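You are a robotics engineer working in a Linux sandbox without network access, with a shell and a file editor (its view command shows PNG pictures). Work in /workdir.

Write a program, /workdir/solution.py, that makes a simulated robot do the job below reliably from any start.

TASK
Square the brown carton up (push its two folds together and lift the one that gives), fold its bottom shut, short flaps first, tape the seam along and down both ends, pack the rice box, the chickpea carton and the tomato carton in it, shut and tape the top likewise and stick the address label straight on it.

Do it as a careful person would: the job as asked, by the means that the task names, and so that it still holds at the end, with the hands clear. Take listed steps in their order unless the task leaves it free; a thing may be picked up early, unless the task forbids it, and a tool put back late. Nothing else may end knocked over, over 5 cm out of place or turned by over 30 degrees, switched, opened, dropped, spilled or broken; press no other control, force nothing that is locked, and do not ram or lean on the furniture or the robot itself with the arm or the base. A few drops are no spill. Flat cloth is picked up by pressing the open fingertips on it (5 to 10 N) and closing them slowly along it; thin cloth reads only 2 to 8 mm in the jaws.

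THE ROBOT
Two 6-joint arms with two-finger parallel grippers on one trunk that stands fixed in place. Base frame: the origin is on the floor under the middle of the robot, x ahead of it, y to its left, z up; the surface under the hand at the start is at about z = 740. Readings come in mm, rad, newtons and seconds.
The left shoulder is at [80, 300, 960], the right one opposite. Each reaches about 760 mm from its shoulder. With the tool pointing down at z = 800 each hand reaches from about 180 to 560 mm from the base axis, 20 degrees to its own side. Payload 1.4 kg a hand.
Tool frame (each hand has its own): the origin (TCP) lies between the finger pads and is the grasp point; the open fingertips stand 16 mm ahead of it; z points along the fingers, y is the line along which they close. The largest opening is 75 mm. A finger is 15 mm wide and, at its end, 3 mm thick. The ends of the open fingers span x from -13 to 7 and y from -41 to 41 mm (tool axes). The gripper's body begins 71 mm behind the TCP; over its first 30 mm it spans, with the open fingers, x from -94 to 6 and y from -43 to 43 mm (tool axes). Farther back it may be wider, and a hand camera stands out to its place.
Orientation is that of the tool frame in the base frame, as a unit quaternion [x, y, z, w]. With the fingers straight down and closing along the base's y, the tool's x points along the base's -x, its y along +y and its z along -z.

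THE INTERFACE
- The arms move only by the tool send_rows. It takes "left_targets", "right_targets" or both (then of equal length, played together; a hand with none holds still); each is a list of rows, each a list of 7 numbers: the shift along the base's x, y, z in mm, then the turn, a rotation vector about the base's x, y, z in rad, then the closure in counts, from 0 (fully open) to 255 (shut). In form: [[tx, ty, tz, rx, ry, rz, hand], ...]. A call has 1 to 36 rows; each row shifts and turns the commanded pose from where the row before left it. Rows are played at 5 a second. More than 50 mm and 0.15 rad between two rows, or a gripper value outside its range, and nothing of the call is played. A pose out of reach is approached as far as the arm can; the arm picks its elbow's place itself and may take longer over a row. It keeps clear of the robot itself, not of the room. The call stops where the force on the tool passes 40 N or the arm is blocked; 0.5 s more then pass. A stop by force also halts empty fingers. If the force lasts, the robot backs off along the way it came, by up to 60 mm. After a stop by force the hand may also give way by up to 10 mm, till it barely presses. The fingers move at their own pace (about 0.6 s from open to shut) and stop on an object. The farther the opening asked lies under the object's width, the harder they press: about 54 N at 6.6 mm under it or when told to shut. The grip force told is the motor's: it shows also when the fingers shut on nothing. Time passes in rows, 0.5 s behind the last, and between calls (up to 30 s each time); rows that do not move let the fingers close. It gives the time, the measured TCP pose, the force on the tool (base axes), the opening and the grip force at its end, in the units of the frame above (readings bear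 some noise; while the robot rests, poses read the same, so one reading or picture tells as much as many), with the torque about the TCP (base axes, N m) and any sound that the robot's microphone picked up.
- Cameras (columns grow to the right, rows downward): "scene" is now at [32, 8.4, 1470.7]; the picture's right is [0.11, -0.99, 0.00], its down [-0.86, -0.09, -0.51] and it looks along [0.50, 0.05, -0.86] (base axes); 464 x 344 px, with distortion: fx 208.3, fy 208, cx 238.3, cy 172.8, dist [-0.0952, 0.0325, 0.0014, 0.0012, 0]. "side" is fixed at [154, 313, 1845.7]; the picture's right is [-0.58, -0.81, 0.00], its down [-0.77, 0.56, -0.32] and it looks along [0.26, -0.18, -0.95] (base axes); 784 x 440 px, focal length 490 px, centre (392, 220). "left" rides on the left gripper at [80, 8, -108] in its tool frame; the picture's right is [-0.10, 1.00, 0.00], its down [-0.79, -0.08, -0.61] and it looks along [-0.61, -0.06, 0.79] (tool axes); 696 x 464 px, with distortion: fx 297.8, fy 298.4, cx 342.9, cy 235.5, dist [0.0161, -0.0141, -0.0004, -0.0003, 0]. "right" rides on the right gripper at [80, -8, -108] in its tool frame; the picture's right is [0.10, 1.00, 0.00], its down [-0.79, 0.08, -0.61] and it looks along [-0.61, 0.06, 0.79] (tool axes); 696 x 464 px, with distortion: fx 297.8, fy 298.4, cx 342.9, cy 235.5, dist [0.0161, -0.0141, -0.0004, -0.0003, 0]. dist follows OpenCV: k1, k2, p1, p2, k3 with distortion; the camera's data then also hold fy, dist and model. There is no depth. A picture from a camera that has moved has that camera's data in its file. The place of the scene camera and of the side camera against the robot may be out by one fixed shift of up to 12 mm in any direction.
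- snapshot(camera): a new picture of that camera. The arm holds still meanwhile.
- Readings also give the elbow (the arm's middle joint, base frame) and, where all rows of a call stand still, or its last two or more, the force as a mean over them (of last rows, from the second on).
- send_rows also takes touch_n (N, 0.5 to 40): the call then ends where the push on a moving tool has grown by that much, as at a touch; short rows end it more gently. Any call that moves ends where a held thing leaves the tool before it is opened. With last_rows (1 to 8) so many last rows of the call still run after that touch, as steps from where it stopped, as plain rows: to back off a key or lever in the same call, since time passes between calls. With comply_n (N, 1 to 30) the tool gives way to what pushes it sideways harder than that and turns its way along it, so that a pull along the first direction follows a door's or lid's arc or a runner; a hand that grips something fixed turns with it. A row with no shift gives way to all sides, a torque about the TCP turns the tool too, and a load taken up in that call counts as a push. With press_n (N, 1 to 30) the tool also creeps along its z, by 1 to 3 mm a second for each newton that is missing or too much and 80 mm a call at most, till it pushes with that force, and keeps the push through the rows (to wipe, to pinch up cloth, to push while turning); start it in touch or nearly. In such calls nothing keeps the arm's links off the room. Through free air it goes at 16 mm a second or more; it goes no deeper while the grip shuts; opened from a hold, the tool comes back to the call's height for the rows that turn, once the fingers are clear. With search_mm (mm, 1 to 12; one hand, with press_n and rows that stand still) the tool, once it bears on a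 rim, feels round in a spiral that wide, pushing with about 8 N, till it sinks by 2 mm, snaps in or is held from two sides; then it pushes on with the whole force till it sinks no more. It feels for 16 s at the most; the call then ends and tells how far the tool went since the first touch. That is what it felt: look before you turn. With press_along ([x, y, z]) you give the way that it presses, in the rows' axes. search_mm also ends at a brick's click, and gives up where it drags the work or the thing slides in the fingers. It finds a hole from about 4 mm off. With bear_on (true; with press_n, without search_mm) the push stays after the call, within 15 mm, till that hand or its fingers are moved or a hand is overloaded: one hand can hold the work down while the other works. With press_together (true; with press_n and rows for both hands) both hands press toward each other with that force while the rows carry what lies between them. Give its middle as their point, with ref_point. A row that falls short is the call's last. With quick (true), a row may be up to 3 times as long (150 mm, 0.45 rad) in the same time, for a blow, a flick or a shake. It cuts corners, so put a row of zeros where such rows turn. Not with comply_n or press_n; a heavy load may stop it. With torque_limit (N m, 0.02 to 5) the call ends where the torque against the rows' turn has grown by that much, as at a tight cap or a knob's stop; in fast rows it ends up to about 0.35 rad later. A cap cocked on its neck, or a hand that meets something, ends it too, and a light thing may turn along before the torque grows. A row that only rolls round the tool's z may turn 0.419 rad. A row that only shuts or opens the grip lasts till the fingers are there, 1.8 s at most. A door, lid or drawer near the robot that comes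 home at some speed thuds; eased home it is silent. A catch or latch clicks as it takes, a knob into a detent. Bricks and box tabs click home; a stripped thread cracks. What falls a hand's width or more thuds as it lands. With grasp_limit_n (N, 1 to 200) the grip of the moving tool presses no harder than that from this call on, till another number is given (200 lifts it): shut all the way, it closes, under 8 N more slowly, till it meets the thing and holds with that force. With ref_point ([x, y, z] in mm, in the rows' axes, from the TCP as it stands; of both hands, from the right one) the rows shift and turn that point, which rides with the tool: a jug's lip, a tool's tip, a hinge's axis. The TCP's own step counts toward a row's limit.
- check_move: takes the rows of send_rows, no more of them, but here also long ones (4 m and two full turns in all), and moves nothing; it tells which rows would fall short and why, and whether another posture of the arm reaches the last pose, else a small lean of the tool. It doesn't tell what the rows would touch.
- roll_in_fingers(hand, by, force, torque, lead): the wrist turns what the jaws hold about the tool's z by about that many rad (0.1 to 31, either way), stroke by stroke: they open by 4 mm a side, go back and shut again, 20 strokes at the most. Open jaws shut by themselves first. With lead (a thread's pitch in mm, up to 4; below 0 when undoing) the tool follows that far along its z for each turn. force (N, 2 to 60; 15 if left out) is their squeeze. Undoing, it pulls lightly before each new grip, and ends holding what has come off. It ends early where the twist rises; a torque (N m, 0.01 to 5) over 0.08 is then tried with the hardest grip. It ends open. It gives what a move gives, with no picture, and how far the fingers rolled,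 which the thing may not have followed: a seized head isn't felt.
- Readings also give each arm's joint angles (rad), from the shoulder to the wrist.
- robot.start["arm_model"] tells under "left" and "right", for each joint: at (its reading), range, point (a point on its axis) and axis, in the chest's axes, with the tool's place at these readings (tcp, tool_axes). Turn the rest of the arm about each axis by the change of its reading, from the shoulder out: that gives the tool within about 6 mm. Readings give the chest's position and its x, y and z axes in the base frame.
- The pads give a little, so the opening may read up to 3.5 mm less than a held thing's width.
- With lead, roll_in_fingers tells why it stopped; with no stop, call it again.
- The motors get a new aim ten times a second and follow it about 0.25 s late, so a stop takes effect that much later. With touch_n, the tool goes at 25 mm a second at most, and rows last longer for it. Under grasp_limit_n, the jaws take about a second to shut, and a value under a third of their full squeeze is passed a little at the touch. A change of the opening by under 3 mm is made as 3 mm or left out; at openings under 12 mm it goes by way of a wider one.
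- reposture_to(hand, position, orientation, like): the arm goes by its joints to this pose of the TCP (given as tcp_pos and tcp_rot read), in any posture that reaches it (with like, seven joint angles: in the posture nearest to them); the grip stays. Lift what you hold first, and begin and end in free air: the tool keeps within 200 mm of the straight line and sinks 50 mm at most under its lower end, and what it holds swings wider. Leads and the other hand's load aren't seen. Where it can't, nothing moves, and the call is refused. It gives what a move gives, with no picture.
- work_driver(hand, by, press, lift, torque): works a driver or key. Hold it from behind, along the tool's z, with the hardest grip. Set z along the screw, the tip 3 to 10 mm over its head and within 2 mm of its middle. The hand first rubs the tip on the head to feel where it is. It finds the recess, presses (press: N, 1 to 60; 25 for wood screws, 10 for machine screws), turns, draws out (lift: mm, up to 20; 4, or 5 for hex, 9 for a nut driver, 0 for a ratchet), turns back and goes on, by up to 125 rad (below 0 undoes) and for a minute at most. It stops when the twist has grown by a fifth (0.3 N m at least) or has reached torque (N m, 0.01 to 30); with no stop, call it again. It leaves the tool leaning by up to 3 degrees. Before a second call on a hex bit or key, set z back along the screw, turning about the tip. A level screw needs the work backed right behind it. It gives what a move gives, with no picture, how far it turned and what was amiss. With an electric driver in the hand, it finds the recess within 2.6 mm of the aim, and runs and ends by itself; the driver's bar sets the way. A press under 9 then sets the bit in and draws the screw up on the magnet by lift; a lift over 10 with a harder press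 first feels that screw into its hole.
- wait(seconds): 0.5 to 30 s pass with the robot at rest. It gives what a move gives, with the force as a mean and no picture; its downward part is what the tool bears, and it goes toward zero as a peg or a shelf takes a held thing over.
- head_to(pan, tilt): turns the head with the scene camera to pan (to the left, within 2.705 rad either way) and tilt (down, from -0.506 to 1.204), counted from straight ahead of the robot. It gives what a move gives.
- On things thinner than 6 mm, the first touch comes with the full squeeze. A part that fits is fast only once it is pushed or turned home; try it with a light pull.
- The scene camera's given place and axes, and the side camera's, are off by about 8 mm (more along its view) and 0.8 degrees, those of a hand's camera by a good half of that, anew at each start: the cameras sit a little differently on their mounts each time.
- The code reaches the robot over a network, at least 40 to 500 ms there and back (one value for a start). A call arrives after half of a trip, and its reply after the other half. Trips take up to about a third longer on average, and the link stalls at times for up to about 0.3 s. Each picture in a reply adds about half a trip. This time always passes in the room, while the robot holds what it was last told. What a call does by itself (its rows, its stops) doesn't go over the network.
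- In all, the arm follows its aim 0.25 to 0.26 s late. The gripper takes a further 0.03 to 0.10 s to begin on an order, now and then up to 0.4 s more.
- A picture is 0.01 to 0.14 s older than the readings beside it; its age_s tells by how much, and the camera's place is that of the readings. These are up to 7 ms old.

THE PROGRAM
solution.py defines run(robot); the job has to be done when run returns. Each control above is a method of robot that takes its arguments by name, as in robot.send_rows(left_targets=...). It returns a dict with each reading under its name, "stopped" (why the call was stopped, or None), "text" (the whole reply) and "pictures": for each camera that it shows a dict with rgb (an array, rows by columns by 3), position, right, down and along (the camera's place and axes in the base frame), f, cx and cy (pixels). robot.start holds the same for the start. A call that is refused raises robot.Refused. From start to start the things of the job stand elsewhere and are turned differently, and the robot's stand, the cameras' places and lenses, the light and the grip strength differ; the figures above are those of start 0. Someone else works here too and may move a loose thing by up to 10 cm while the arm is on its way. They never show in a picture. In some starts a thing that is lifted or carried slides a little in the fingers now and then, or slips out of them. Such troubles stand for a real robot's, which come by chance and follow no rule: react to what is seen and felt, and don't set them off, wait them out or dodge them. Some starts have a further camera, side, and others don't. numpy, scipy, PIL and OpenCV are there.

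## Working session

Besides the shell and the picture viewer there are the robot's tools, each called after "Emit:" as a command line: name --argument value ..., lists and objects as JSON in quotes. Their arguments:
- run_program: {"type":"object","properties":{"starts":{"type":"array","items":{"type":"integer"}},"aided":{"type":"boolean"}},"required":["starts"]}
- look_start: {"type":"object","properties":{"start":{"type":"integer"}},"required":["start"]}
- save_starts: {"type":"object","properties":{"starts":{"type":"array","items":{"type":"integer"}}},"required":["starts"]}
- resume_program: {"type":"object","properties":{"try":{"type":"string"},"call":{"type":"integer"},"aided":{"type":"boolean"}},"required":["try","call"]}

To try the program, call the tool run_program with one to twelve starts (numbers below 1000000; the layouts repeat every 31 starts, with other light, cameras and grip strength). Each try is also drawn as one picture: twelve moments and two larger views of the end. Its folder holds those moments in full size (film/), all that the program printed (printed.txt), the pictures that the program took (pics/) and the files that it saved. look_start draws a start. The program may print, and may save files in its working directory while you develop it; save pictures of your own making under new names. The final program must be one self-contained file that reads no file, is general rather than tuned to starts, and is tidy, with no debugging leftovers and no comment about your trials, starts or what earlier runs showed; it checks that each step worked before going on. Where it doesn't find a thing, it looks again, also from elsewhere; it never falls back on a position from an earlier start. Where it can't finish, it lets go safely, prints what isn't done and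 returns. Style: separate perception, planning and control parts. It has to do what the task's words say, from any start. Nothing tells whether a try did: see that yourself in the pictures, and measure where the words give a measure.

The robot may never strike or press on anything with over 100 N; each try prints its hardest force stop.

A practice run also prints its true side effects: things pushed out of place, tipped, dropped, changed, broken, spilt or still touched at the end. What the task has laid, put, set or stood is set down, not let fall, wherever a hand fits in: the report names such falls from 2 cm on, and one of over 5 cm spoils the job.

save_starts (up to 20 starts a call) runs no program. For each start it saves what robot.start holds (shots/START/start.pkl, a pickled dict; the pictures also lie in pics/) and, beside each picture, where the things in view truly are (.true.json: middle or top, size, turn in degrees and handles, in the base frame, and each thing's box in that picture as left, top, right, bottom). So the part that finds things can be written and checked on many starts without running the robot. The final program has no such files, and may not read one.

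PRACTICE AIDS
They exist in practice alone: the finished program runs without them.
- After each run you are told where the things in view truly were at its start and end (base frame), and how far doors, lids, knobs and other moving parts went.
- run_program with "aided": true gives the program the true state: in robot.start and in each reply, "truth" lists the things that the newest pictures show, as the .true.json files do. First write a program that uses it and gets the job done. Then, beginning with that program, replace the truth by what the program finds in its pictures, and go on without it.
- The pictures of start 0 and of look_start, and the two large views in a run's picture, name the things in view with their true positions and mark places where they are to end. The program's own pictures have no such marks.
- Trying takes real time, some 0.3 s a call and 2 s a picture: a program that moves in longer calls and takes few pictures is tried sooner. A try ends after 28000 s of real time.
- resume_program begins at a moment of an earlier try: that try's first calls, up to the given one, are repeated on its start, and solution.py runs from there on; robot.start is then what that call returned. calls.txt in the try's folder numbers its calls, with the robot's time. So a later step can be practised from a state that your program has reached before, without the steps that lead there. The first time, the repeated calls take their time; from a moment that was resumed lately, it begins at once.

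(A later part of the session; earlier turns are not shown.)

```bash
cd /workdir && sed -n 300,600p src/30_job.py; cat src/40_run.py
```

```text
    def arrived(self, hand, pose, what):
        if self.hands.pose(hand)[0][2] > pose[0][2] + 20:
            raise Failure("a %s flap did not go down" % what)

    def borne(self, hand):
        if self.hands.pose(hand)[0][2] < self.hands.aim[hand][0][2] + 6:
            raise Failure("a long flap is not under the %s hand" % hand)

    def fold_short(self):
        H, room = self.hands, self.room
        paths = self.approach(lambda: Creasing(room, np.linspace(-22, 174, 12))).paths
        H.play(paths, speed=80, rest=2)
        for hand in HANDS:
            self.arrived(hand, paths[hand][-1], "short")
        H.play({h: paths[h][-2:3:-2] + [raised(paths[h][2], 50)] for h in HANDS}, speed=120)
        H.settle(*HANDS)
        self.confirm(room.carton.but(short=Carton.CREASED))

    def fold_long(self):
        H = self.hands
        self.bring_for(lambda room: Folding(room, -65), [((x, 0), 90) for x in (435, 415, 455, 470)], 0.35)
        plan = self.approach(lambda: Folding(self.room, -65))
        H.play({"left": [plan.paths["left"][1], plan.backstop()[-1]], "right": plan.paths["right"]}, speed=90)
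        H.play({"left": plan.backstop(), "right": plan.arcs["right"]}, speed=70)
        H.bear("right", plan.arcs["right"][-1], 13)
        self.eyes.peek()  # DEV
        H.go("left", plan.paths["left"][1], speed=90)
        H.play({"left": plan.arcs["left"], "right": plan.against("left", H.goal["right"], 13)}, speed=70, rest=1)
        self.eyes.peek()  # DEV
        self.leave_flaps(plan)

    def leave_flaps(self, plan):
        H, c = self.hands, self.room.carton
        for hand in HANDS:
            self.arrived(hand, plan.arcs[hand][-1], "long")
            self.borne(hand)
        H.play({h: [plan.arcs[h][-1], raised(plan.arcs[h][-1], 75)] for h in HANDS}, speed=120)
        H.settle(*HANDS)
        self.rest(*HANDS)
        self.confirm(c.but(long=(Carton.FOLDED,) * 2), c.but(long=(Carton.FOLDED, 0.0)))

    def spread(self):
        H, room = self.hands, self.room
        self.bring(room.carton.but(xy=(max(450, room.edge + 70), 0), psi=90))
        paths = self.approach(lambda: Spreading(room)).paths
        H.play(paths, speed=90, rest=1)
        H.play({h: [raised(paths[h][-2], 20), raised(paths[h][-3], 70)] for h in HANDS}, speed=120)
        H.settle(*HANDS)
        before, room.carton = room.carton, room.carton.but(short=Carton.SPREAD)
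        self.rest(*HANDS)
        self.confirm(room.carton, before)

    def shut_top(self):
        """The items leave room to crease the left short flap only; the right one is held till a long flap covers it."""
        H, room = self.hands, self.room
        paths = self.approach(lambda: Creasing(room, np.linspace(-65, 85, 9), 28)).paths
        c = room.carton
        hold, deep = short_flap_path("right", c, [97], 28)[0], short_flap_path("left", c, np.linspace(100, 172, 6))
        plan = Folding(room, -25, hold).checked()
        H.play(paths, speed=90)
        H.go("right", hold, speed=50)
        H.bear("right", hold, 15)
        self.arrived("right", hold, "short")
        self.eyes.peek()  # DEV
        H.go("left", *deep, speed=70, rest=2)
        H.go("left", *deep[::-1], raised(short_flap_path("left", c, [60])[0], 70), speed=120)
        H.settle("left")
        room.carton = c.but(short=Carton.CREASED)
        H.move("left", plan.paths["left"][0])
        H.go("left", plan.paths["left"][1], speed=70)
        H.play({"left": plan.arcs["left"][:4], "right": plan.against("left", H.goal["right"], 15)[:4]}, speed=70)
        self.eyes.peek()  # DEV
        H.go("right", hold, (hold[0] - hold[1][:, 2] * 140, hold[1]), speed=140)
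        H.settle("right")
        H.go("left", *plan.arcs["left"][4:], speed=70)
        H.bear("left", plan.arcs["left"][-1], 13)
        self.eyes.peek()  # DEV
        H.move("right", plan.paths["right"][0])
        H.go("right", plan.paths["right"][1], speed=90)
        H.play({"left": plan.against("right", H.goal["left"], 13), "right": plan.arcs["right"]}, speed=70, rest=1)
        self.eyes.peek()  # DEV
        self.leave_flaps(plan)

    # ---- packing

    def pack(self, name):
        H, room, hand = self.hands, self.room, HAND_FOR[name]
        if name in self.packing and self.packed(name):
            return
        self.ready(name)
        self.confirm()
        self.packing[name] = self.pick(name, lambda: Packing(room, name)).choice
        way = Packing.way(room, name, *self.packing[name])
        H.move(hand, way[0])
        if self.eyes.carton_moved():
            raise Failure("the carton is no longer where it was")
        H.go(hand, *way[1:-1], speed=110)
        self.set_down(hand, way[-1], H.opening(hand) + 8)
        H.go(hand, *way[-2:0:-1], speed=120)
        H.settle(hand)
        if not self.packed(name):
            raise Failure("the %s is not in the carton" % name)

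    def packed(self, name):
        """Looks into the carton for an item."""
        hand, c = HAND_FOR[name], self.room.carton
        self.hands.move(hand, Packing.way(self.room, name, *self.packing[name])[1])
        share = self.eyes.share(hand, COLOUR_OF[name], c.inside().corners())
        print('   share', name, round(share, 3))  # DEV
        self.rest(hand)
        if share > 0.03:
            self.room.poses.pop(name, None)
        return share > 0.03

    # ---- tape and label

    def tape(self):
        H, room = self.hands, self.room
        self.bring_for(Taping, Taping.PLACES, 0.5)
        self.rest(*HANDS)
        self.ready(GUN)
        self.confirm()
        self.pick(GUN, lambda: Taking(room, GUN, TAPING_GRASP))
        strip = Strip(H, self.eyes, Taping(room).checked())
        strip.begin()
        strip.first_half()
        strip.second_half()
        strip.cut()
        self.put("right", self.holding["right"][2])
        self.rest("right")
        self.eyes.find(GUN)
        self.confirm(room.carton, room.carton.untaped())
        if self.eyes.taped_share() < 0.9:
            raise Failure("the tape does not cover the seam")

    def take_label(self, plan):
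        H = self.hands
        H.set_opening("left", 26)
        H.move("left", plan.taking(self.room.poses[FEEDER], 60, 30))
        label = self.eyes.close_up("left", FEEDER)
        if label is None:
            raise Failure("the label is not before the hand")
        H.go("left", plan.taking(label, 35), speed=80, rest=1)
        H.settle("left")
        label = self.eyes.close_up("left", FEEDER) or label
        for back in (0, 5, 9):
            H.go("left", plan.taking(label, back), speed=50, rest=1)
            if H.grip("left", 0, grasp_limit_n=20) < 2:
                break
            H.grip("left", 26)
        H.go("left", plan.taking(label, back, 25), speed=30)
        H.go("left", plan.taking(label, back, 90), speed=60)
        if self.eyes.share("left", "white", FEEDER_PARTS[1].moved(label).corners()) > 0.5:
            H.grip("left", 26)
            raise Failure("the label has not come off")

    def label(self):
        H, room = self.hands, self.room
        self.confirm()
        if self.eyes.find_label() is not None:
            return
        self.eyes.find(FEEDER)
        plan = Labelling(room).checked()
        self.take_label(plan)
        H.move("left", plan.laying(100))
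        H.go("left", plan.laying(70, -13), speed=60, rest=1)
        H.settle("left")
        H.picture("scene")  # DEV
        H.go("left", *[plan.laying(z, -13 * min(z / 48, 1) ** 2) for z in (60, 45, 30, 15, 6)], speed=40)
        H.picture("scene")  # DEV
        H.set_opening("right", 0)
        H.move("right", raised(plan.pressing(-35, 0), 40))
        level = self.touch_down("right", plan.pressing(-35, 0))
        H.go("right", pressed(raised(plan.pressing(-35, 0), level), 5), speed=40)
        H.grip("left", 14)
        H.go("left", plan.laying(8, 30), speed=20)
        H.go("left", plan.laying(40, 80), speed=80)
        self.rest("left")
        H.picture("scene")  # DEV
        for spot in ((-42, 22), (-42, -22), (0, -22), (0, 22), (42, 22), (42, -22)):
            H.shift("right", EZ * 22, speed=100)
            H.go("right", raised(plan.pressing(*spot), level + 12), speed=100)
            H.go("right", raised(plan.pressing(*spot), level - 12), touch_n=4)
            H.goal["right"] = H.pose("right")
        H.shift("right", EZ * 50, speed=100)
        self.rest("right")
        self.confirm()
        if self.eyes.find_label() is None:
            raise Failure("the label is not on the carton")


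class Strip:
    """Lays one strip of tape with the gun that the right hand holds."""
    RIGHT_WALL, TOP, LEFT_WALL = (7.0, 0), (0, 9.0), (-7.0, 0)  # the roller's push to the left and down

    def __init__(self, hands, eyes, plan):
        self.hands, self.eyes, self.plan = hands, eyes, plan

    def roll(self, *steps, **options):
        self.hands.go("right", *[self.plan.at(*step) for step in steps], **options)
        roller(self, self.plan)  # DEV

    def correct(self, axis, along, height):
        """Corrects the roller's readings on one axis by the place where it is known to touch."""
        self.plan.offset[axis] += (self.plan.roller(self.hands.pose("right")) - vec(along, 0, height))[axis]

    def feel(self, axis, *steps):
        self.roll(*steps, speed=30, rest=1)
        self.correct(axis, *steps[-1][:2])

    def line_up(self):
        """Corrects the roller's readings across the seam by where it is seen."""
        plan = self.plan
        along, across, height = plan.roller(self.hands.pose("right"))
        seen = self.eyes.find_roller(plan.carton, plan.carton.point(along, across, plan.carton.rim + height))
        if seen is not None:
            plan.offset[1] += across - seen

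    def begin(self):
        """Finds the roller's height on the table, holds the long flaps down and sets the roller in line with the seam."""
        H, plan = self.hands, self.plan
        along, height, nose = plan.beside
        H.move("right", plan.at(along, height + 60, nose)[:2])
        self.roll((along, height + 18, nose), speed=80, rest=1)
        H.settle("right")
        self.roll((along, height - 20, nose), touch_n=4)
        self.correct(2, along, height)
        self.line_up()
        self.roll((along, height + 30, nose), (-plan.WALL - 45, 10, nose), speed=100)
        H.set_opening("left", 75)
        H.move("left", plan.on_seam(80, 56))
        H.go("left", plan.on_seam(48, 47), *[pressed(plan.on_seam(z, tilt), force) for z, tilt, force in
                                             ((25, 42, 4), (2, 40, 10), (0, 40, 13))], speed=50, rest=1)
        self.roll((-plan.WALL - 22, 0, nose), speed=80, rest=1)
        self.line_up()

    def lay(self, start, end, speed):
        """Rolls from one place to another, and once more and harder if the tape is not heard to run."""
        for harder in (1.0, 1.4):
            first, last = ((*step[:3], np.multiply(step[3], harder)) for step in (start, end))
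            self.roll(first, last, speed=speed, rest=1)
            if "rip" in self.hands.heard():
                return
        print('   NO RIP')  # DEV

    def first_half(self):
        H, plan, r = self.hands, self.plan, ROLLER_RADIUS
        wall, tail, nose, corner = -plan.WALL, -plan.TAIL, plan.FIRST_NOSE, -Carton.END + 9
        self.roll((wall - 22, 0, nose), (wall - 22, tail, nose), speed=80, rest=1)
        self.feel(0, (wall + 6, tail, nose))
        self.feel(0, (wall, tail, nose, self.RIGHT_WALL))
        self.lay((wall, tail, nose, self.RIGHT_WALL), (wall, -12, nose, self.RIGHT_WALL), 22)
        self.feel(2, (wall, -6, nose, (4, 0)), (wall, -2, nose, (1, 0)), (wall, r + 3, nose), (corner, r + 3, nose),
                  (corner, r, nose, self.TOP))
        self.line_up()
        self.lay((corner, r, nose, self.TOP), self.stop(0), 40)
        self.eyes.peek()  # DEV
        H.go("left", plan.on_seam(5, 40), plan.on_seam(60, 50), speed=100)
        H.settle("left")
        H.room.carton = plan.carton.taped()
        H.move("left", REST["left"])

    def stop(self, k):
        along, nose = self.plan.stops[k]
        return along, ROLLER_RADIUS, nose, self.TOP

    def second_half(self):
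        H, plan, r = self.hands, self.plan, ROLLER_RADIUS
        end, wall, level = Carton.END, plan.WALL, plan.level
        self.roll(self.stop(1), speed=60, rest=1)
        for k in range(1, len(plan.stops)):
            if k > 1:
                self.lay(self.stop(k - 1), self.stop(k), 50)
            self.correct(2, *self.stop(k)[:2])
            self.line_up()
        H.set_opening("left", 0)
        H.move("left", raised(plan.hold, 35))
        H.go("left", plan.hold, pressed(plan.hold, 15), speed=50, rest=1)
        self.roll((end - 6, r, level, self.TOP), speed=30)
        self.roll((end - 4, r, level, (0, 1)), (wall + 10, r + 2, level), (wall + 12, -22, level - 6), speed=40)
        self.feel(0, (wall - 6, -22, level - 6))
        self.feel(0, (wall, -22, level - 6, self.LEFT_WALL))
        self.lay((wall, -12, level - 4, self.LEFT_WALL), (wall, -plan.TAIL, level - 16, self.LEFT_WALL), 22)
        self.roll((wall + 10, -plan.TAIL, level - 16), speed=40)
        H.go("left", plan.hold, raised(plan.hold, 35), speed=100)
        H.settle("left")
        H.move("left", REST["left"])

    def cut(self):
        """Drawn away from the wall, the tape parts at the blade."""
        wall, tail = self.plan.WALL, self.plan.TAIL
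        self.roll((wall + 20, -tail, 50), (wall + 60, 20 - tail, 35), (wall + 60, 70, 20), speed=120)
        self.hands.settle("right")


def run(robot):
    job = Job(robot)
    steps = job.steps()
    for k, (_, step) in enumerate(steps):
        try:
            job.persist(step)
        except Exception as failure:
            print("Not done: %s (%s)." % ("; ".join(name for name, _ in steps[k:]), failure))
            break
    for what, step in (("clear the hands", job.let_go), ("put the tape gun back", job.return_gun)):
        try:
            job.persist(step)
        except Exception as failure:
            print("Not done: %s (%s)." % (what, failure))
```

```bash
cd /workdir && cat src/20_control.py src/10_shapes.py
```

```text
# ---------------------------------------------------------------- control

class Hands:
    """Plays paths on both arms. A waypoint is a pose, with a list of (force, tool point) if the tool is to push."""

    def __init__(self, robot, room):
        self.robot, self.room = robot, room
        self.read = robot.start
        self.aim = {h: self.pose(h) for h in HANDS}
        self.goal = dict(self.aim)
        self.closure = {h: 0 for h in HANDS}
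        self.weight = {h: [] for h in HANDS}
        self.held = {h: NOTHING for h in HANDS}

    def load(self, hand, spheres=NOTHING, weight=()):
        """Tells what a hand holds: its spheres and its (force, point) in the tool frame."""
        self.held[hand], self.weight[hand] = spheres, list(weight)

    def pose(self, hand):
        return (np.array(self.read[hand + "_tcp_pos"], float),
                Rot.from_quat(self.read[hand + "_tcp_rot"]).as_matrix())

    def tip(self, hand):
        return compose(self.pose(hand), (TIP, np.eye(3)))[0]

    def force(self, hand):
        return np.array(self.read[hand + "_ft_force"], float)

    def opening(self, hand):
        return float(self.read[hand + "_opening"])

    def heard(self):
        """The sounds of the last call."""
        return " ".join(line[6:] for line in self.read["text"].splitlines() if line.startswith("heard"))

    def set_opening(self, hand, mm):
        """The opening that the next rows of this hand ask for."""
        self.closure[hand] = int(np.clip(round(255 * (1 - mm / 75.0)), 0, 255))

    def command(self, hand, waypoint):
        return ARM[hand].pushing(*waypoint[:2], self.weight[hand] + (waypoint[2] if len(waypoint) > 2 else []))

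    def rows(self, paths, speed, spin):
        """Rows for each hand; the hands pass their waypoints together."""
        rows = {h: [] for h in paths}
        at = {h: self.aim[h] for h in paths}
        for k in range(max(len(p) for p in paths.values())):
            steps = {}
            for h, path in paths.items():
                p, R = self.command(h, path[min(k, len(path) - 1)])
                steps[h] = np.concatenate([p - at[h][0], rotvec(R @ at[h][1].T)])
                at[h] = p, R
            n = max(max(np.linalg.norm(s[:3]) / min(speed / 5, 48), np.linalg.norm(s[3:]) / min(spin / 5, 0.145))
                    for s in steps.values())
            n = max(1, int(np.ceil(n - 1e-6)))
            for h, s in steps.items():
                rows[h] += [s / n] * n
        return rows

    def send(self, rows, **options):
        """One call of the robot. True if all rows were played."""
        self.read = self.robot.send_rows(**options, **{
            h + "_targets": [[float(x) for x in row] + [self.closure[h]] for row in r] for h, r in rows.items()})
        ended = bool(self.read["stopped"]) or "out of reach" in self.read["text"]
        for h, r in rows.items():
            if ended or "press_n" in options:
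                self.aim[h] = self.goal[h] = self.pose(h)
            else:
                for row in r:
                    self.aim[h] = self.aim[h][0] + row[:3], Rot.from_rotvec(row[3:]).as_matrix() @ self.aim[h][1]
        self.trace(rows)  # DEV
        for h in HANDS:
            if len(self.held[h]) and (self.opening(h) < 12 or "left the tool" in self.read["text"]):
                self.load(h)
                raise Dropped("the %s hand lost what it held" % h)
        return not ended

    def play(self, paths, speed=200.0, spin=0.7, rest=0, **options):
        """Moves the hands through their waypoints. True if they went all the way."""
        rows = {h: r + [np.zeros(6)] * rest for h, r in self.rows(paths, speed, spin).items()}
        self.goal.update({h: path[-1][:2] for h, path in paths.items()})
        return all(self.send({h: r[first:first + 36] for h, r in rows.items()}, **options)
                   for first in range(0, len(next(iter(rows.values()))), 36))

    def carry(self, poses, force):
        """Both hands press on what is between them and take it through these poses, one to a row."""
        rows = [np.concatenate([b[0] - a[0], rotvec(b[1] @ a[1].T)]) for a, b in zip(poses, poses[1:])]
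        middle = poses[0][0] - self.pose("right")[0]
        return self.send({h: rows for h in HANDS}, press_n=force, press_together=True, ref_point=middle.tolist())

    def go(self, hand, *waypoints, **options):
        return self.play({hand: list(waypoints)}, **options)

    def shift(self, hand, d, **options):
        return self.go(hand, (self.goal[hand][0] + d, self.goal[hand][1]), **options)

    def bear(self, hand, pose, force):
        """Presses the fingertips down on what lies at about that pose, whatever its height."""
        for _ in range(2):
            self.go(hand, pressed(pose, force), speed=60, rest=1)
            pose = raised(pose, self.tip(hand)[2] - (pose[0] + pose[1] @ TIP)[2])

    def grip(self, hand, mm, rest=3, **options):
        """Opens or shuts the fingers where they are; gives the opening."""
        self.set_opening(hand, mm)
        self.send({hand: [np.zeros(6)] * (rest + 1)}, **options)
        return self.opening(hand)

    def settle(self, *hands):
        """In free air: lets the next rows make up what the tool lies off its goal."""
        for h in hands:
            self.aim[h] = self.command(h, self.pose(h))

    def trim(self, hand, normal):
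        """In touch: lets the next rows make up what the tool lies off its goal, but for the way along the normal."""
        (p, R), (aim_p, aim_R), (goal_p, goal_R) = self.pose(hand), self.aim[hand], self.goal[hand]
        off = p - goal_p
        self.aim[hand] = aim_p + off - normal * (off @ normal), R @ goal_R.T @ aim_R

    def spheres(self, hand):
        return spheres_at(hand, [self.pose(hand)], self.opening(hand), self.held[hand])[0]

    def move(self, hand, pose, *without):
        """Takes a hand to a pose on a path that is clear of the room, but for the named things."""
        other = HANDS[hand == "left"]
        opening = max(self.opening(hand), 75 * (1 - self.closure[hand] / 255))
        for _ in range(2):
            q = route(hand, ARM[hand].joints(self.pose(hand)), ARM[hand].joints(pose), opening, self.held[hand],
                      self.room.boxes(*without), self.spheres(other))
            if q is None:
                raise Failure("no free way for the %s hand" % hand)
            through = self.play({hand: thinned(list(zip(*ARM[hand].place(q[:-1]))) + [pose])}, speed=240.0)
            self.settle(hand)
            if through or np.linalg.norm(self.pose(hand)[0] - pose[0]) < 12:
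                self.goal[hand] = pose
                return
        raise Failure("the %s hand was held up on its way" % hand)

    def picture(self, camera):
        reply = self.robot.snapshot(camera=camera)
        self.seen(camera, reply)  # DEV
        return reply["pictures"][camera]


def thinned(poses):
    """Leaves out poses that are less than a row apart."""
    kept = [poses[0]]
    for pose, after in zip(poses[1:], poses[2:]):
        if np.linalg.norm(after[0] - kept[-1][0]) > 46 or np.linalg.norm(rotvec(after[1] @ kept[-1][1].T)) > 0.135:
            kept.append(pose)
    return kept + poses[1:][-1:]


# ---------------------------------------------------------------- planning: shapes and clearance

class Box:
    """An oriented box; axes is a rotation matrix or a heading in degrees."""

    def __init__(self, centre, size, axes=0.0):
        self.centre, self.half = np.array(centre, float), np.array(size, float) / 2
        self.axes = turn(EZ, axes) if np.isscalar(axes) else axes

    @property
    def pose(self):
        return self.centre, self.axes

    def distance(self, points):
        d = np.abs((points - self.centre) @ self.axes) - self.half
        return np.linalg.norm(np.maximum(d, 0), axis=-1) + np.minimum(d.max(-1), 0)

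    def corners(self):
        return self.centre + (np.array(list(itertools.product((-1, 1), repeat=3))) * self.half) @ self.axes.T

    def moved(self, pose):
        """This box, given in the frame of a pose, in the base frame."""
        return Box(pose[0] + pose[1] @ self.centre, 2 * self.half, pose[1] @ self.axes)

    def spheres(self):
        """Rows of centre and radius that fill the box."""
        r = np.clip(self.half.min(), 10, 22)
        spans = [np.linspace(-max(h - r, 0), max(h - r, 0), int(np.ceil(h / r))) for h in self.half]
        centres = self.centre + np.array(list(itertools.product(*spans))) @ self.axes.T
        return np.column_stack([centres, np.full(len(centres), r * 1.1)])


def compose(pose, local):
    return pose[0] + pose[1] @ local[0], pose[1] @ local[1]


def inverse(pose):
    return -pose[1].T @ pose[0], pose[1].T


def raised(pose, height):
    return pose[0] + EZ * height, pose[1]


def tool_at(R, point, local=TIP):
    """The tool pose that puts a point of the tool frame at a point of the base frame."""
    return np.asarray(point, float) - R @ np.asarray(local, float), R


def heading(direction):
    return np.degrees(np.arctan2(direction[1], direction[0]))


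# Spheres (x, y, z, radius) in the tool frame; a finger's y counts outward from its pad.
FINGER = np.array([[1, 1.5, 14, 2], [-7, 2, 8, 2.5], [1, 4, 2, 5], [-15, 3, -3, 4], [-2, 7, -12, 8],
                   [-22, 6, -14, 7], [-5, 11, -28, 11], [-26, 11, -30, 11], [-46, 9, -33, 10], [-66, 9, -43, 10],
                   [-84, 9, -47, 9], [-6, 13, -45, 12], [-30, 13, -46, 12], [-55, 13, -48, 11]], float)
PALM = np.array([[x, y, -65, 13] for x in (-7, -32, -56, -81) for y in (-30, 0, 30)]
                + [[-44, 0, z, 29] for z in (-95, -120, -145, -166)] + [[-80, 0, -88, 17]]
                + [[x, 0, -116, 9] for x in (0, 20, 40, 60)] + [[85, 0, -113, 19]], float)
NOTHING = np.zeros((0, 4))
ARM = {h: ArmModel(h) for h in HANDS}


def arm_spheres(hand, q, opening, held=NOTHING):
    """Spheres that fill a hand, what it holds, its wrist and forearm, at joint angles (any leading shape)."""
    p, R, elbow, j4, wrist = ARM[hand].links(q)
    outer = FINGER + vec(0, opening / 2, 0, 0)
    local = np.vstack([outer, outer * vec(1, -1, 1, 1), PALM, held])
    across = np.cross(EZ, wrist - ARM[hand].base)
    back = np.cross((wrist - j4) / 74, across / np.linalg.norm(across, axis=-1, keepdims=True))
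    links = [wrist + 45 * back, wrist + 68 * back, (wrist + j4) / 2 + 35 * back] + \
            [j4 + (elbow - j4) * k for k in np.linspace(0, 1, 6)]
    centres = np.concatenate([p[..., None, :] + local[:, :3] @ np.swapaxes(R, -1, -2), np.stack(links, -2)], -2)
    radii = np.concatenate([local[:, 3], [33, 33, 30, 42, 42, 42, 42, 45, 48]])
    return np.concatenate([centres, np.broadcast_to(radii[:, None], centres.shape[:-1] + (1,))], -1)


def spheres_at(hand, poses, opening, held=NOTHING):
    return arm_spheres(hand, [ARM[hand].joints(pose) for pose in poses], opening, held)


def reach(hand, poses):
    """The least joint margin over these poses."""
    return min(ARM[hand].margin(*pose[:2]) for pose in poses)


def clearance(spheres, boxes):
    return min([np.min(b.distance(spheres[..., :3]) - spheres[..., 3]) for b in boxes] + [1e3])


def gap_between(one, other):
    """Least gap between two sets of spheres, for each leading index."""
    d = np.linalg.norm(one[..., :, None, :3] - other[..., None, :, :3], axis=-1)
    return np.min(d - one[..., :, None, 3] - other[..., None, :, 3], axis=(-1, -2))


def route(hand, start, end, opening, held, boxes, other, room=40.0):
    """Joint angles from start to end that keep clear of the boxes and of the other arm's spheres."""
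    def gaps(q):
        s = arm_spheres(hand, q, opening, held)
        return np.stack([np.min(b.distance(s[..., :3]) - s[..., 3], -1) for b in boxes] + [gap_between(s, other)], -1)

    def line(a, b):
        return np.linspace(a, b, int(np.abs(b - a).max() / 0.07) + 2)

    limits, ends = ARM[hand].RANGE, np.array([start, end])
    at_ends = gaps(ends) - 2

    def free(q):
        away = np.abs(q[:, None] - ends).max(-1)[..., None] * 60
        return np.all(gaps(q) >= np.minimum(room, np.min(at_ends + away, 1)), -1)

    if free(line(start, end)).all():
        return line(start, end)[1:]
    rng = np.random.default_rng(0)
    around = start + (end - start) * rng.choice([0, 0.5, 1], (420, 1))
    nodes = around + rng.normal(size=(420, 6)) * vec(0.6, 0.6, 0.6, 1, 0.7, 0.7) * rng.uniform(0.1, 1, (420, 1))
    nodes = np.clip(nodes, limits[:, 0] + 0.12, limits[:, 1] - 0.12)
    nodes = np.vstack([ends, nodes[free(nodes)]])
    cost = np.linalg.norm((nodes[:, None] - nodes) * vec(1, 1, 1, 0.6, 0.5, 0.3), axis=-1) ** 1.2 + 0.15
    passed = set()
    for _ in range(600):
        before, path = dijkstra(cost, indices=1, return_predecessors=True)[1], [0]
        if before[0] < 0:
            break
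        while path[-1] != 1:
            path.append(before[path[-1]])
        for edge in zip(path, path[1:]):
            if edge not in passed and not free(line(nodes[edge[0]], nodes[edge[1]])).all():
                cost[edge] = cost[edge[::-1]] = 0
                break
            passed.add(edge)
        else:
            return np.vstack([line(nodes[i], nodes[j])[1:] for i, j in zip(path, path[1:])])
    return route(hand, start, end, opening, held, boxes, other, room - 15) if room > 20 else None
```

```bash
cd /workdir && cat src/14_eyes.py
```

```text
# ---------------------------------------------------------------- perception: finding the things

# The cameras are checked on the robot itself: on its top, and on the end of a finger (tool frame, y from its pad).
PLATFORM = Box((45, 0, 892), (224, 816, 0)).corners()[::2]
FINGER_END = np.array([(5.4, 0, 16), (-2.7, 0, 16), (5.4, 2.6, 16), (-26, 0, -10), (6, 7.6, -10), (6, 0, -10)])
COLOUR_OF = {RICE: "orange", CHICKPEA: "yellow", TOMATO: "red"}
STRIPE = 9.0  # an item's face is pale along one edge


def appearance(name, pose, size):
    """Pairs of a colour and the solids that show it, each hiding those before it; the last is the sharpest."""
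    def box(centre, measures):
        return Box(centre, measures).moved(pose).corners()

    if name == GUN:
        roll = compose(pose, (GUN_PARTS[1].centre, np.eye(3)))
        return [("orange", [disc(roll[0], 55, roll[1], 48)]),
                ("red", [box((-89, -16.7, 0), (128, 23, 34)), disc(roll[0] + 26 * roll[1][:, 2], 37, roll[1])])]
    if name == FEEDER:
        return [("dark", [box((0, 26, -39), (106, 108, 72))]), ("white", [box((0, 0, 0), LABEL + (0,))[::2]])]
    return [(COLOUR_OF[name], [box((0, 0, 0), size)])]


def layers_of(name, pose, size, evidence):
    """The same with the evidence for each colour; an item also has to stand out from what is around it."""
    layers = [(evidence[colour], solids) for colour, solids in appearance(name, pose, size)]
    if name in ITEMS:
        return [(-layers[0][0], [Box((0, 0, 0), size + vec(44, 44, 0)).moved(pose).corners()])] + layers
    return layers


def evidence_for(name, colours, rim):
    if name in ITEMS:
        return {COLOUR_OF[name]: colours.filled(COLOUR_OF[name], rim, rim)}
    if name == FEEDER:
        return {"dark": colours["dark"], "white": colours.filled("white", rim + 3)}
    return {colour: colours.filled(colour, 3) for colour in ("orange", "red")}


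def placed(x):
    """A pose from x, y, heading and height, and from two tilts if they are given."""
    return vec(x[0], x[1], x[3]), turn(EZ, x[2]) @ pose_of([0, 0, 0, *x[4:], 0, 0, 0])[1]


def parameters(pose):
    return vec(pose[0][0], pose[0][1], heading(pose[1][:, 0]), pose[0][2])


class Eyes:
    """Looks with the head's camera and the hands' ones, and tells the room what it finds."""
    TILT = 1.1

    def __init__(self, hands, room):
        self.hands, self.room = hands, room
        self.mounts, self.greys, self.pan = {}, {}, None
        self.brown = None  # where the scene camera sees the carton's colour without the carton

    def scene(self, pan=0.0):
        if pan != self.pan:
            self.hands.robot.head_to(pan=pan, tilt=self.TILT)
            self.count()  # DEV
            self.pan = pan
        picture = self.hands.picture("scene")
        if "scene" not in self.mounts:
            self.check_head(View(picture, 1.0))
        view = View(picture, 1.0, self.mounts["scene"])
        return view, Colours(view, view.covered(self.arms(), 10), self.greys["scene"])

    def hand_view(self, hand):
        view = View(self.hands.picture(hand), 0.6, self.mounts[hand])
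        return view, Colours(view, self.behind_fingers(view, hand), self.greys[hand])

    def behind_fingers(self, view, hand):
        return view.covered(self.hands.spheres(hand)[:2 * len(FINGER) + 12], 1)

    def arms(self):
        """Spheres that fill both arms down to their feet."""
        found = []
        for hand in HANDS:
            spheres, base = self.hands.spheres(hand), np.append(ARM[hand].base, 45)
            found += [spheres, np.linspace(spheres[-1], base, 6)[1:], base + np.outer((-40, 70), (0, 0, 1, 0))]
        return np.vstack(found)

    # ---- the first look

    def survey(self):
        self.mounts.pop("scene", None)
        view, colours = self.scene()
        self.room.edge = self.table_edge(view, colours)
        self.room.carton = self.flat_carton(view, colours)
        self.room.poses.clear()
        for name in (GUN, FEEDER, *ITEMS):
            self.find(name, (view, colours))
        things = self.room.carton.solids() + [solid for name in self.room.poses for solid in self.solids(name)]
        before_table = view.on_level(view.pixels(), TABLE)[..., 0] < self.room.edge + 6
        brown = (colours["card"] > -0.2) & colours.known & (cv2.dilate(view.mask(things), np.ones((9, 9))) == 0)
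        self.brown = before_table | (cv2.dilate(brown.astype(np.uint8), np.ones((3, 3))) > 0)

    def check_head(self, view):
        warm, hidden = view.rgb @ vec(1.5, 0, -1), view.covered(self.arms(), 0) | ~view.inside
        evidence = (1.7 - warm / np.median(warm[~hidden & (view.mask([PLATFORM]) > 0)])) * ~hidden
        self.calibrate("scene", view, hidden, evidence, [PLATFORM], (7, 7, 10, 0.6, 0.6, 0.6))

    def check_hand(self, hand):
        view, (p, R) = View(self.hands.picture(hand), 0.6), self.hands.pose(hand)
        ends = [(FINGER_END + EY * self.hands.opening(hand) / 2) * vec(1, side, 1) @ R.T + p for side in (1, -1)]
        self.calibrate(hand, view, self.behind_fingers(view, hand) | ~view.inside, -1.2 * np.log(view.rgb.sum(2) + 20),
                       ends, (4, 4, 5, 0.45, 0.45, 0.45))

    def calibrate(self, camera, view, hidden, evidence, solids, leeway):
        """Finds how a camera sits on its mount, and how it shows the grey table."""
        def shown(error):
            p, R = compose(compose(view.told, inverse(pose_of(error))), inverse(view.told))
            return [solid @ R.T + p for solid in solids]

        mount, found = snap(view, evidence.astype(np.float32), shown, np.zeros(6), leeway, 13)
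        print('   mount', camera, mount, round(found, 2))  # DEV
        pixels = view.rgb[(view.mask([Box((520, 0, TABLE), (300, 900, 0)).corners()]) > 0) & ~hidden]
        warm = (pixels[:, 0] - pixels[:, 2]) / (pixels[:, 0] + pixels[:, 2] + 10)
        pixels = pixels[warm < np.percentile(warm, 10) + 0.08]
        self.greys[camera] = np.median(pixels[pixels[:, 1] > 0.7 * np.median(pixels[:, 1])], 0)
        self.mounts[camera] = mount if found > 0.25 else np.zeros(6)

    @staticmethod
    def table_edge(view, colours):
        share = np.mean(view.sample(colours["grey"], grid((206, -400, TABLE), 2 * EX, 4 * EY, 140, 200)) > 0, 1)
        return 206.0 + 2 * np.argmax(np.minimum(share[:-12], share[12:]) > 0.15)

    def flat_carton(self, view, colours):
        card, grey = colours["card"], colours["grey"]

        def look(x):
            carton = Carton(x[:2], x[2], flat=True)
            return [(grey, [Box(carton.box.centre, 2 * carton.box.half + (50, 50, 0), x[2]).corners()]), (card, carton.solids())]

        _, mean, x = search(view, look, [(450, 80, psi) for psi in range(50, 135, 8)], 70)
        x, found = snap(view, card, lambda x: look(x)[1][1], x, (20, 20, 5), 7)
        print('   flat carton', x, round(mean, 2), round(found, 2))  # DEV
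        if mean < 0.4 or found < 0.35:
            raise Failure("the flat carton is not to be seen")
        return Carton(x[:2], x[2], flat=True)

    # ---- loose things

    def solids(self, name):
        return [solid for _, solids in appearance(name, self.room.poses[name], self.room.sizes.get(name)) for solid in solids]

    def find(self, name, sight=None):
        """Looks for a thing all over the table; the head turns if it does not show straight ahead."""
        for pan in (0.0, 0.6, -0.6):
            if self.locate(name, *(sight if sight and not pan else self.scene(pan))):
                return
        raise Failure("the %s is not to be seen" % name)

    def locate(self, name, view, colours):
        room, size = self.room, self.room.sizes.get(name)
        height = TABLE + (GUN_HEIGHT if name == GUN else FEEDER_HEIGHT if name == FEEDER else size[2] / 2)
        others = [solid for other in (GUN, FEEDER) if other != name and other in room.poses for solid in self.solids(other)]
        free = (view.mask(others + (room.carton.solids() if room.carton_in_way else [])) == 0) \
            & (np.abs(view.on_level(view.pixels(), height)[..., 0] - room.edge - 250) < 310)
        evidence = {colour: image * free for colour, image in evidence_for(name, colours, 2).items()}

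        def look(x):
            return layers_of(name, placed(x), size, evidence)

        turns = range(-175, 180 if name == GUN else 0, 10)
        x = search(view, look, [(450, y, yaw, height) for y in (-450, 0, 450) for yaw in turns], 90)[2]
        _, mean, x = search(view, look, [x + vec(0, 0, yaw, 0) for yaw in range(-12, 13, 3)], 6)
        x, _ = snap(view, look(x)[-1][0], lambda x: look(x)[-1][1], x, (10, 10, 4, 0.01), 3)
        self.told(name, x, mean, size)  # DEV
        if mean < {GUN: 0.3, FEEDER: 0.45}.get(name, 0.55):
            return False
        if name in ITEMS and name in room.poses:
            before = heading(room.poses[name][1][:, 0])
            x[2] = before + wrap(x[2] - before, 180)
        room.poses[name] = placed(x)
        return True

    def close_up(self, hand, name):
        """A thing's pose as the hand's readings would have it, or None if it is not about where it was thought to be."""
        view, colours = self.hand_view(hand)
        size, evidence, guess = self.room.sizes.get(name), evidence_for(name, colours, 10), parameters(self.room.poses[name])
        _, mean, x = search(view, lambda x: layers_of(name, placed(x), size, evidence),
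                            [guess + vec(0, 0, yaw, 0) for yaw in (-12, -6, 0, 6, 12)], 40)
        if name in ITEMS:
            size, evidence = size - STRIPE * EY, {COLOUR_OF[name]: colours.filled(COLOUR_OF[name], 5)}
        evidence = layers_of(name, placed(x), size, evidence)[-1][0]

        def solids(x):
            return appearance(name, placed(x), size)[-1][1]

        x, found = snap(view, evidence, solids, np.append(x, (0, 0)), (12, 12, 6, 2 if name == GUN else 6, 1.5, 1.5), 15)
        p, R = placed(x)
        if name in ITEMS:
            pale = [np.median(view.sample(view.rgb, grid(p + R @ (size * vec(-0.3, side / 2, 0.5) + side * 3 * EY), R[:, 0] * 2,
                                                          R[:, 1] * side, 30, 4))[..., 2]) for side in (1, -1)]
            p = p + R[:, 1] * STRIPE / 2 * np.sign(pale[0] - pale[1])
        self.told(name, np.concatenate([p[:2], x[2:]]), mean, found)  # DEV
        if mean < 0.3 or found < 0.3 or np.linalg.norm(x[:2] - guess[:2]) > 35:
            return None
        return p, turn(EZ, x[2])

    def share(self, hand, colour, solid):
        """How much of a solid shows a colour to a hand's camera."""
        view, colours = self.hand_view(hand)
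        return np.sum((colours.filled(colour, 5) > 0) * view.mask([solid])) / max(view.mask([solid]).sum(), 1)

    # ---- the carton

    def card(self, view, colours):
        things = view.mask([solid for name in self.room.poses for solid in self.solids(name)])
        return colours["card"] * (~self.brown & (things == 0))

    def fit_carton(self, view, evidence, carton, reach=45):
        """The carton where it shows best near its expected place: the evidence for it, whether it is plain, and the carton."""
        def at(x):
            return carton.but(xy=x[:2], psi=x[2], skew=x[3])

        def solids(x):
            return at(x).solids()

        skews = (8, 22) if carton.may_lean else (0,)
        guesses = [(*carton.centre[:2], carton.psi + yaw * reach / 45, skew) for yaw in (0, -9, 9, -20, 20) for skew in skews]
        x = search(view, lambda x: [(evidence, solids(x))], guesses, reach)[2]
        x, found = snap(view, evidence, solids, x, (10, 10, 4, 15), 6)
        score, mean, _ = slide(view, [(evidence, solids(x))], 0)
        self.told_carton(at(x), x, score, mean, found)  # DEV
        return score, mean > 0.45 and found > 0.35, at(x)

    def find_carton(self, *states):
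        """Finds the carton in the likeliest of these states. Gives the number of that one, or None if it does not show."""
        view, colours = self.scene()
        evidence = self.card(view, colours)
        fits = [self.fit_carton(view, evidence, state) for state in states or [self.room.carton]]
        best = int(np.argmax([score for score, _, _ in fits]))
        if not fits[best][1]:
            return None
        self.room.carton = fits[best][2]
        return best

    def carton_moved(self):
        """Whether the carton, which the arms may hide in part, is clearly elsewhere than it was seen before."""
        view, colours = self.scene()
        evidence, before = self.card(view, colours), self.room.carton
        there = self.fit_carton(view, evidence, before, 0)
        score, _, now = self.fit_carton(view, evidence, before)
        return now.distance(before) > 14 and (score > there[0] + 0.05 * abs(score) or there[1] and there[2].distance(before) > 14)

    def find_roller(self, carton, centre):
        """How far ahead of the seam the gun's roller is, by the black end that it turns to the camera."""
        view = self.scene()[0]

        def arc(radius, angles):
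            return [(carton.left * np.sin(a) - EZ * np.cos(a)) * radius - carton.ahead * 25 for a in np.radians(angles)]

        places = grid(centre - carton.left * 18 - carton.ahead * 30, carton.left * 1.5, carton.ahead * 1.5, 25, 41)
        light = np.log(view.rgb[..., 0] + 8)
        black, beside = ([view.sample(light, places + d) for d in points] for points in (
            arc(6, (-70, -25, 25, 70)), arc(21, (-60, -30, 0, 30, 60))))
        contrast = cv2.GaussianBlur(np.mean(beside, 0) - np.mean(black, 0), (5, 5), 0) * (1 - 0.25 * np.linspace(-1, 1, 41) ** 2)
        best = np.unravel_index(np.argmax(contrast), contrast.shape)
        self.told_roller(carton, places[best], contrast[best])  # DEV
        return carton.offsets(places[best])[1] if contrast[best] > 0.5 else None

    def taped_share(self):
        """How much of the upper seam has tape on both its sides."""
        view, c = self.scene()[0], self.room.carton
        r, _, b = np.moveaxis(view.sample(view.rgb, grid(c.point(-108, -60, c.rim), c.left * 4, c.ahead * 3, 55, 41))
                              / self.greys["scene"], -1, 0)
        warm = (r - b) / (r + b + 0.08)
        share = np.mean(warm[:, 17:24].mean(1) > np.median(warm[:, [0, 1, 39, 40]]) + 0.13)
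        print('   taped', round(share, 2))  # DEV
        return share

    def find_label(self):
        """The label's offsets on the carton's top and its angle to the seam, or None if it is not there."""
        view, colours = self.scene()
        c, white = self.room.carton, colours.filled("white", 5)

        def solids(x):
            return appearance(FEEDER, placed([*x, c.rim]), None)[-1][1]

        white = np.where(view.mask(c.solids()) > 0, white, -1).astype(np.float32)
        _, mean, x = search(view, lambda x: [(white, solids(x))], [(*c.centre[:2], c.psi + yaw) for yaw in range(0, 180, 10)], 30)
        x, _ = snap(view, white, solids, x, (10, 10, 6), 3)
        found = np.append(c.offsets(np.append(x[:2], 0))[:2], wrap(x[2] - c.psi - 90, 180))
        print('   label', found, round(mean, 2))  # DEV
        return found if mean > 0.4 else None
```

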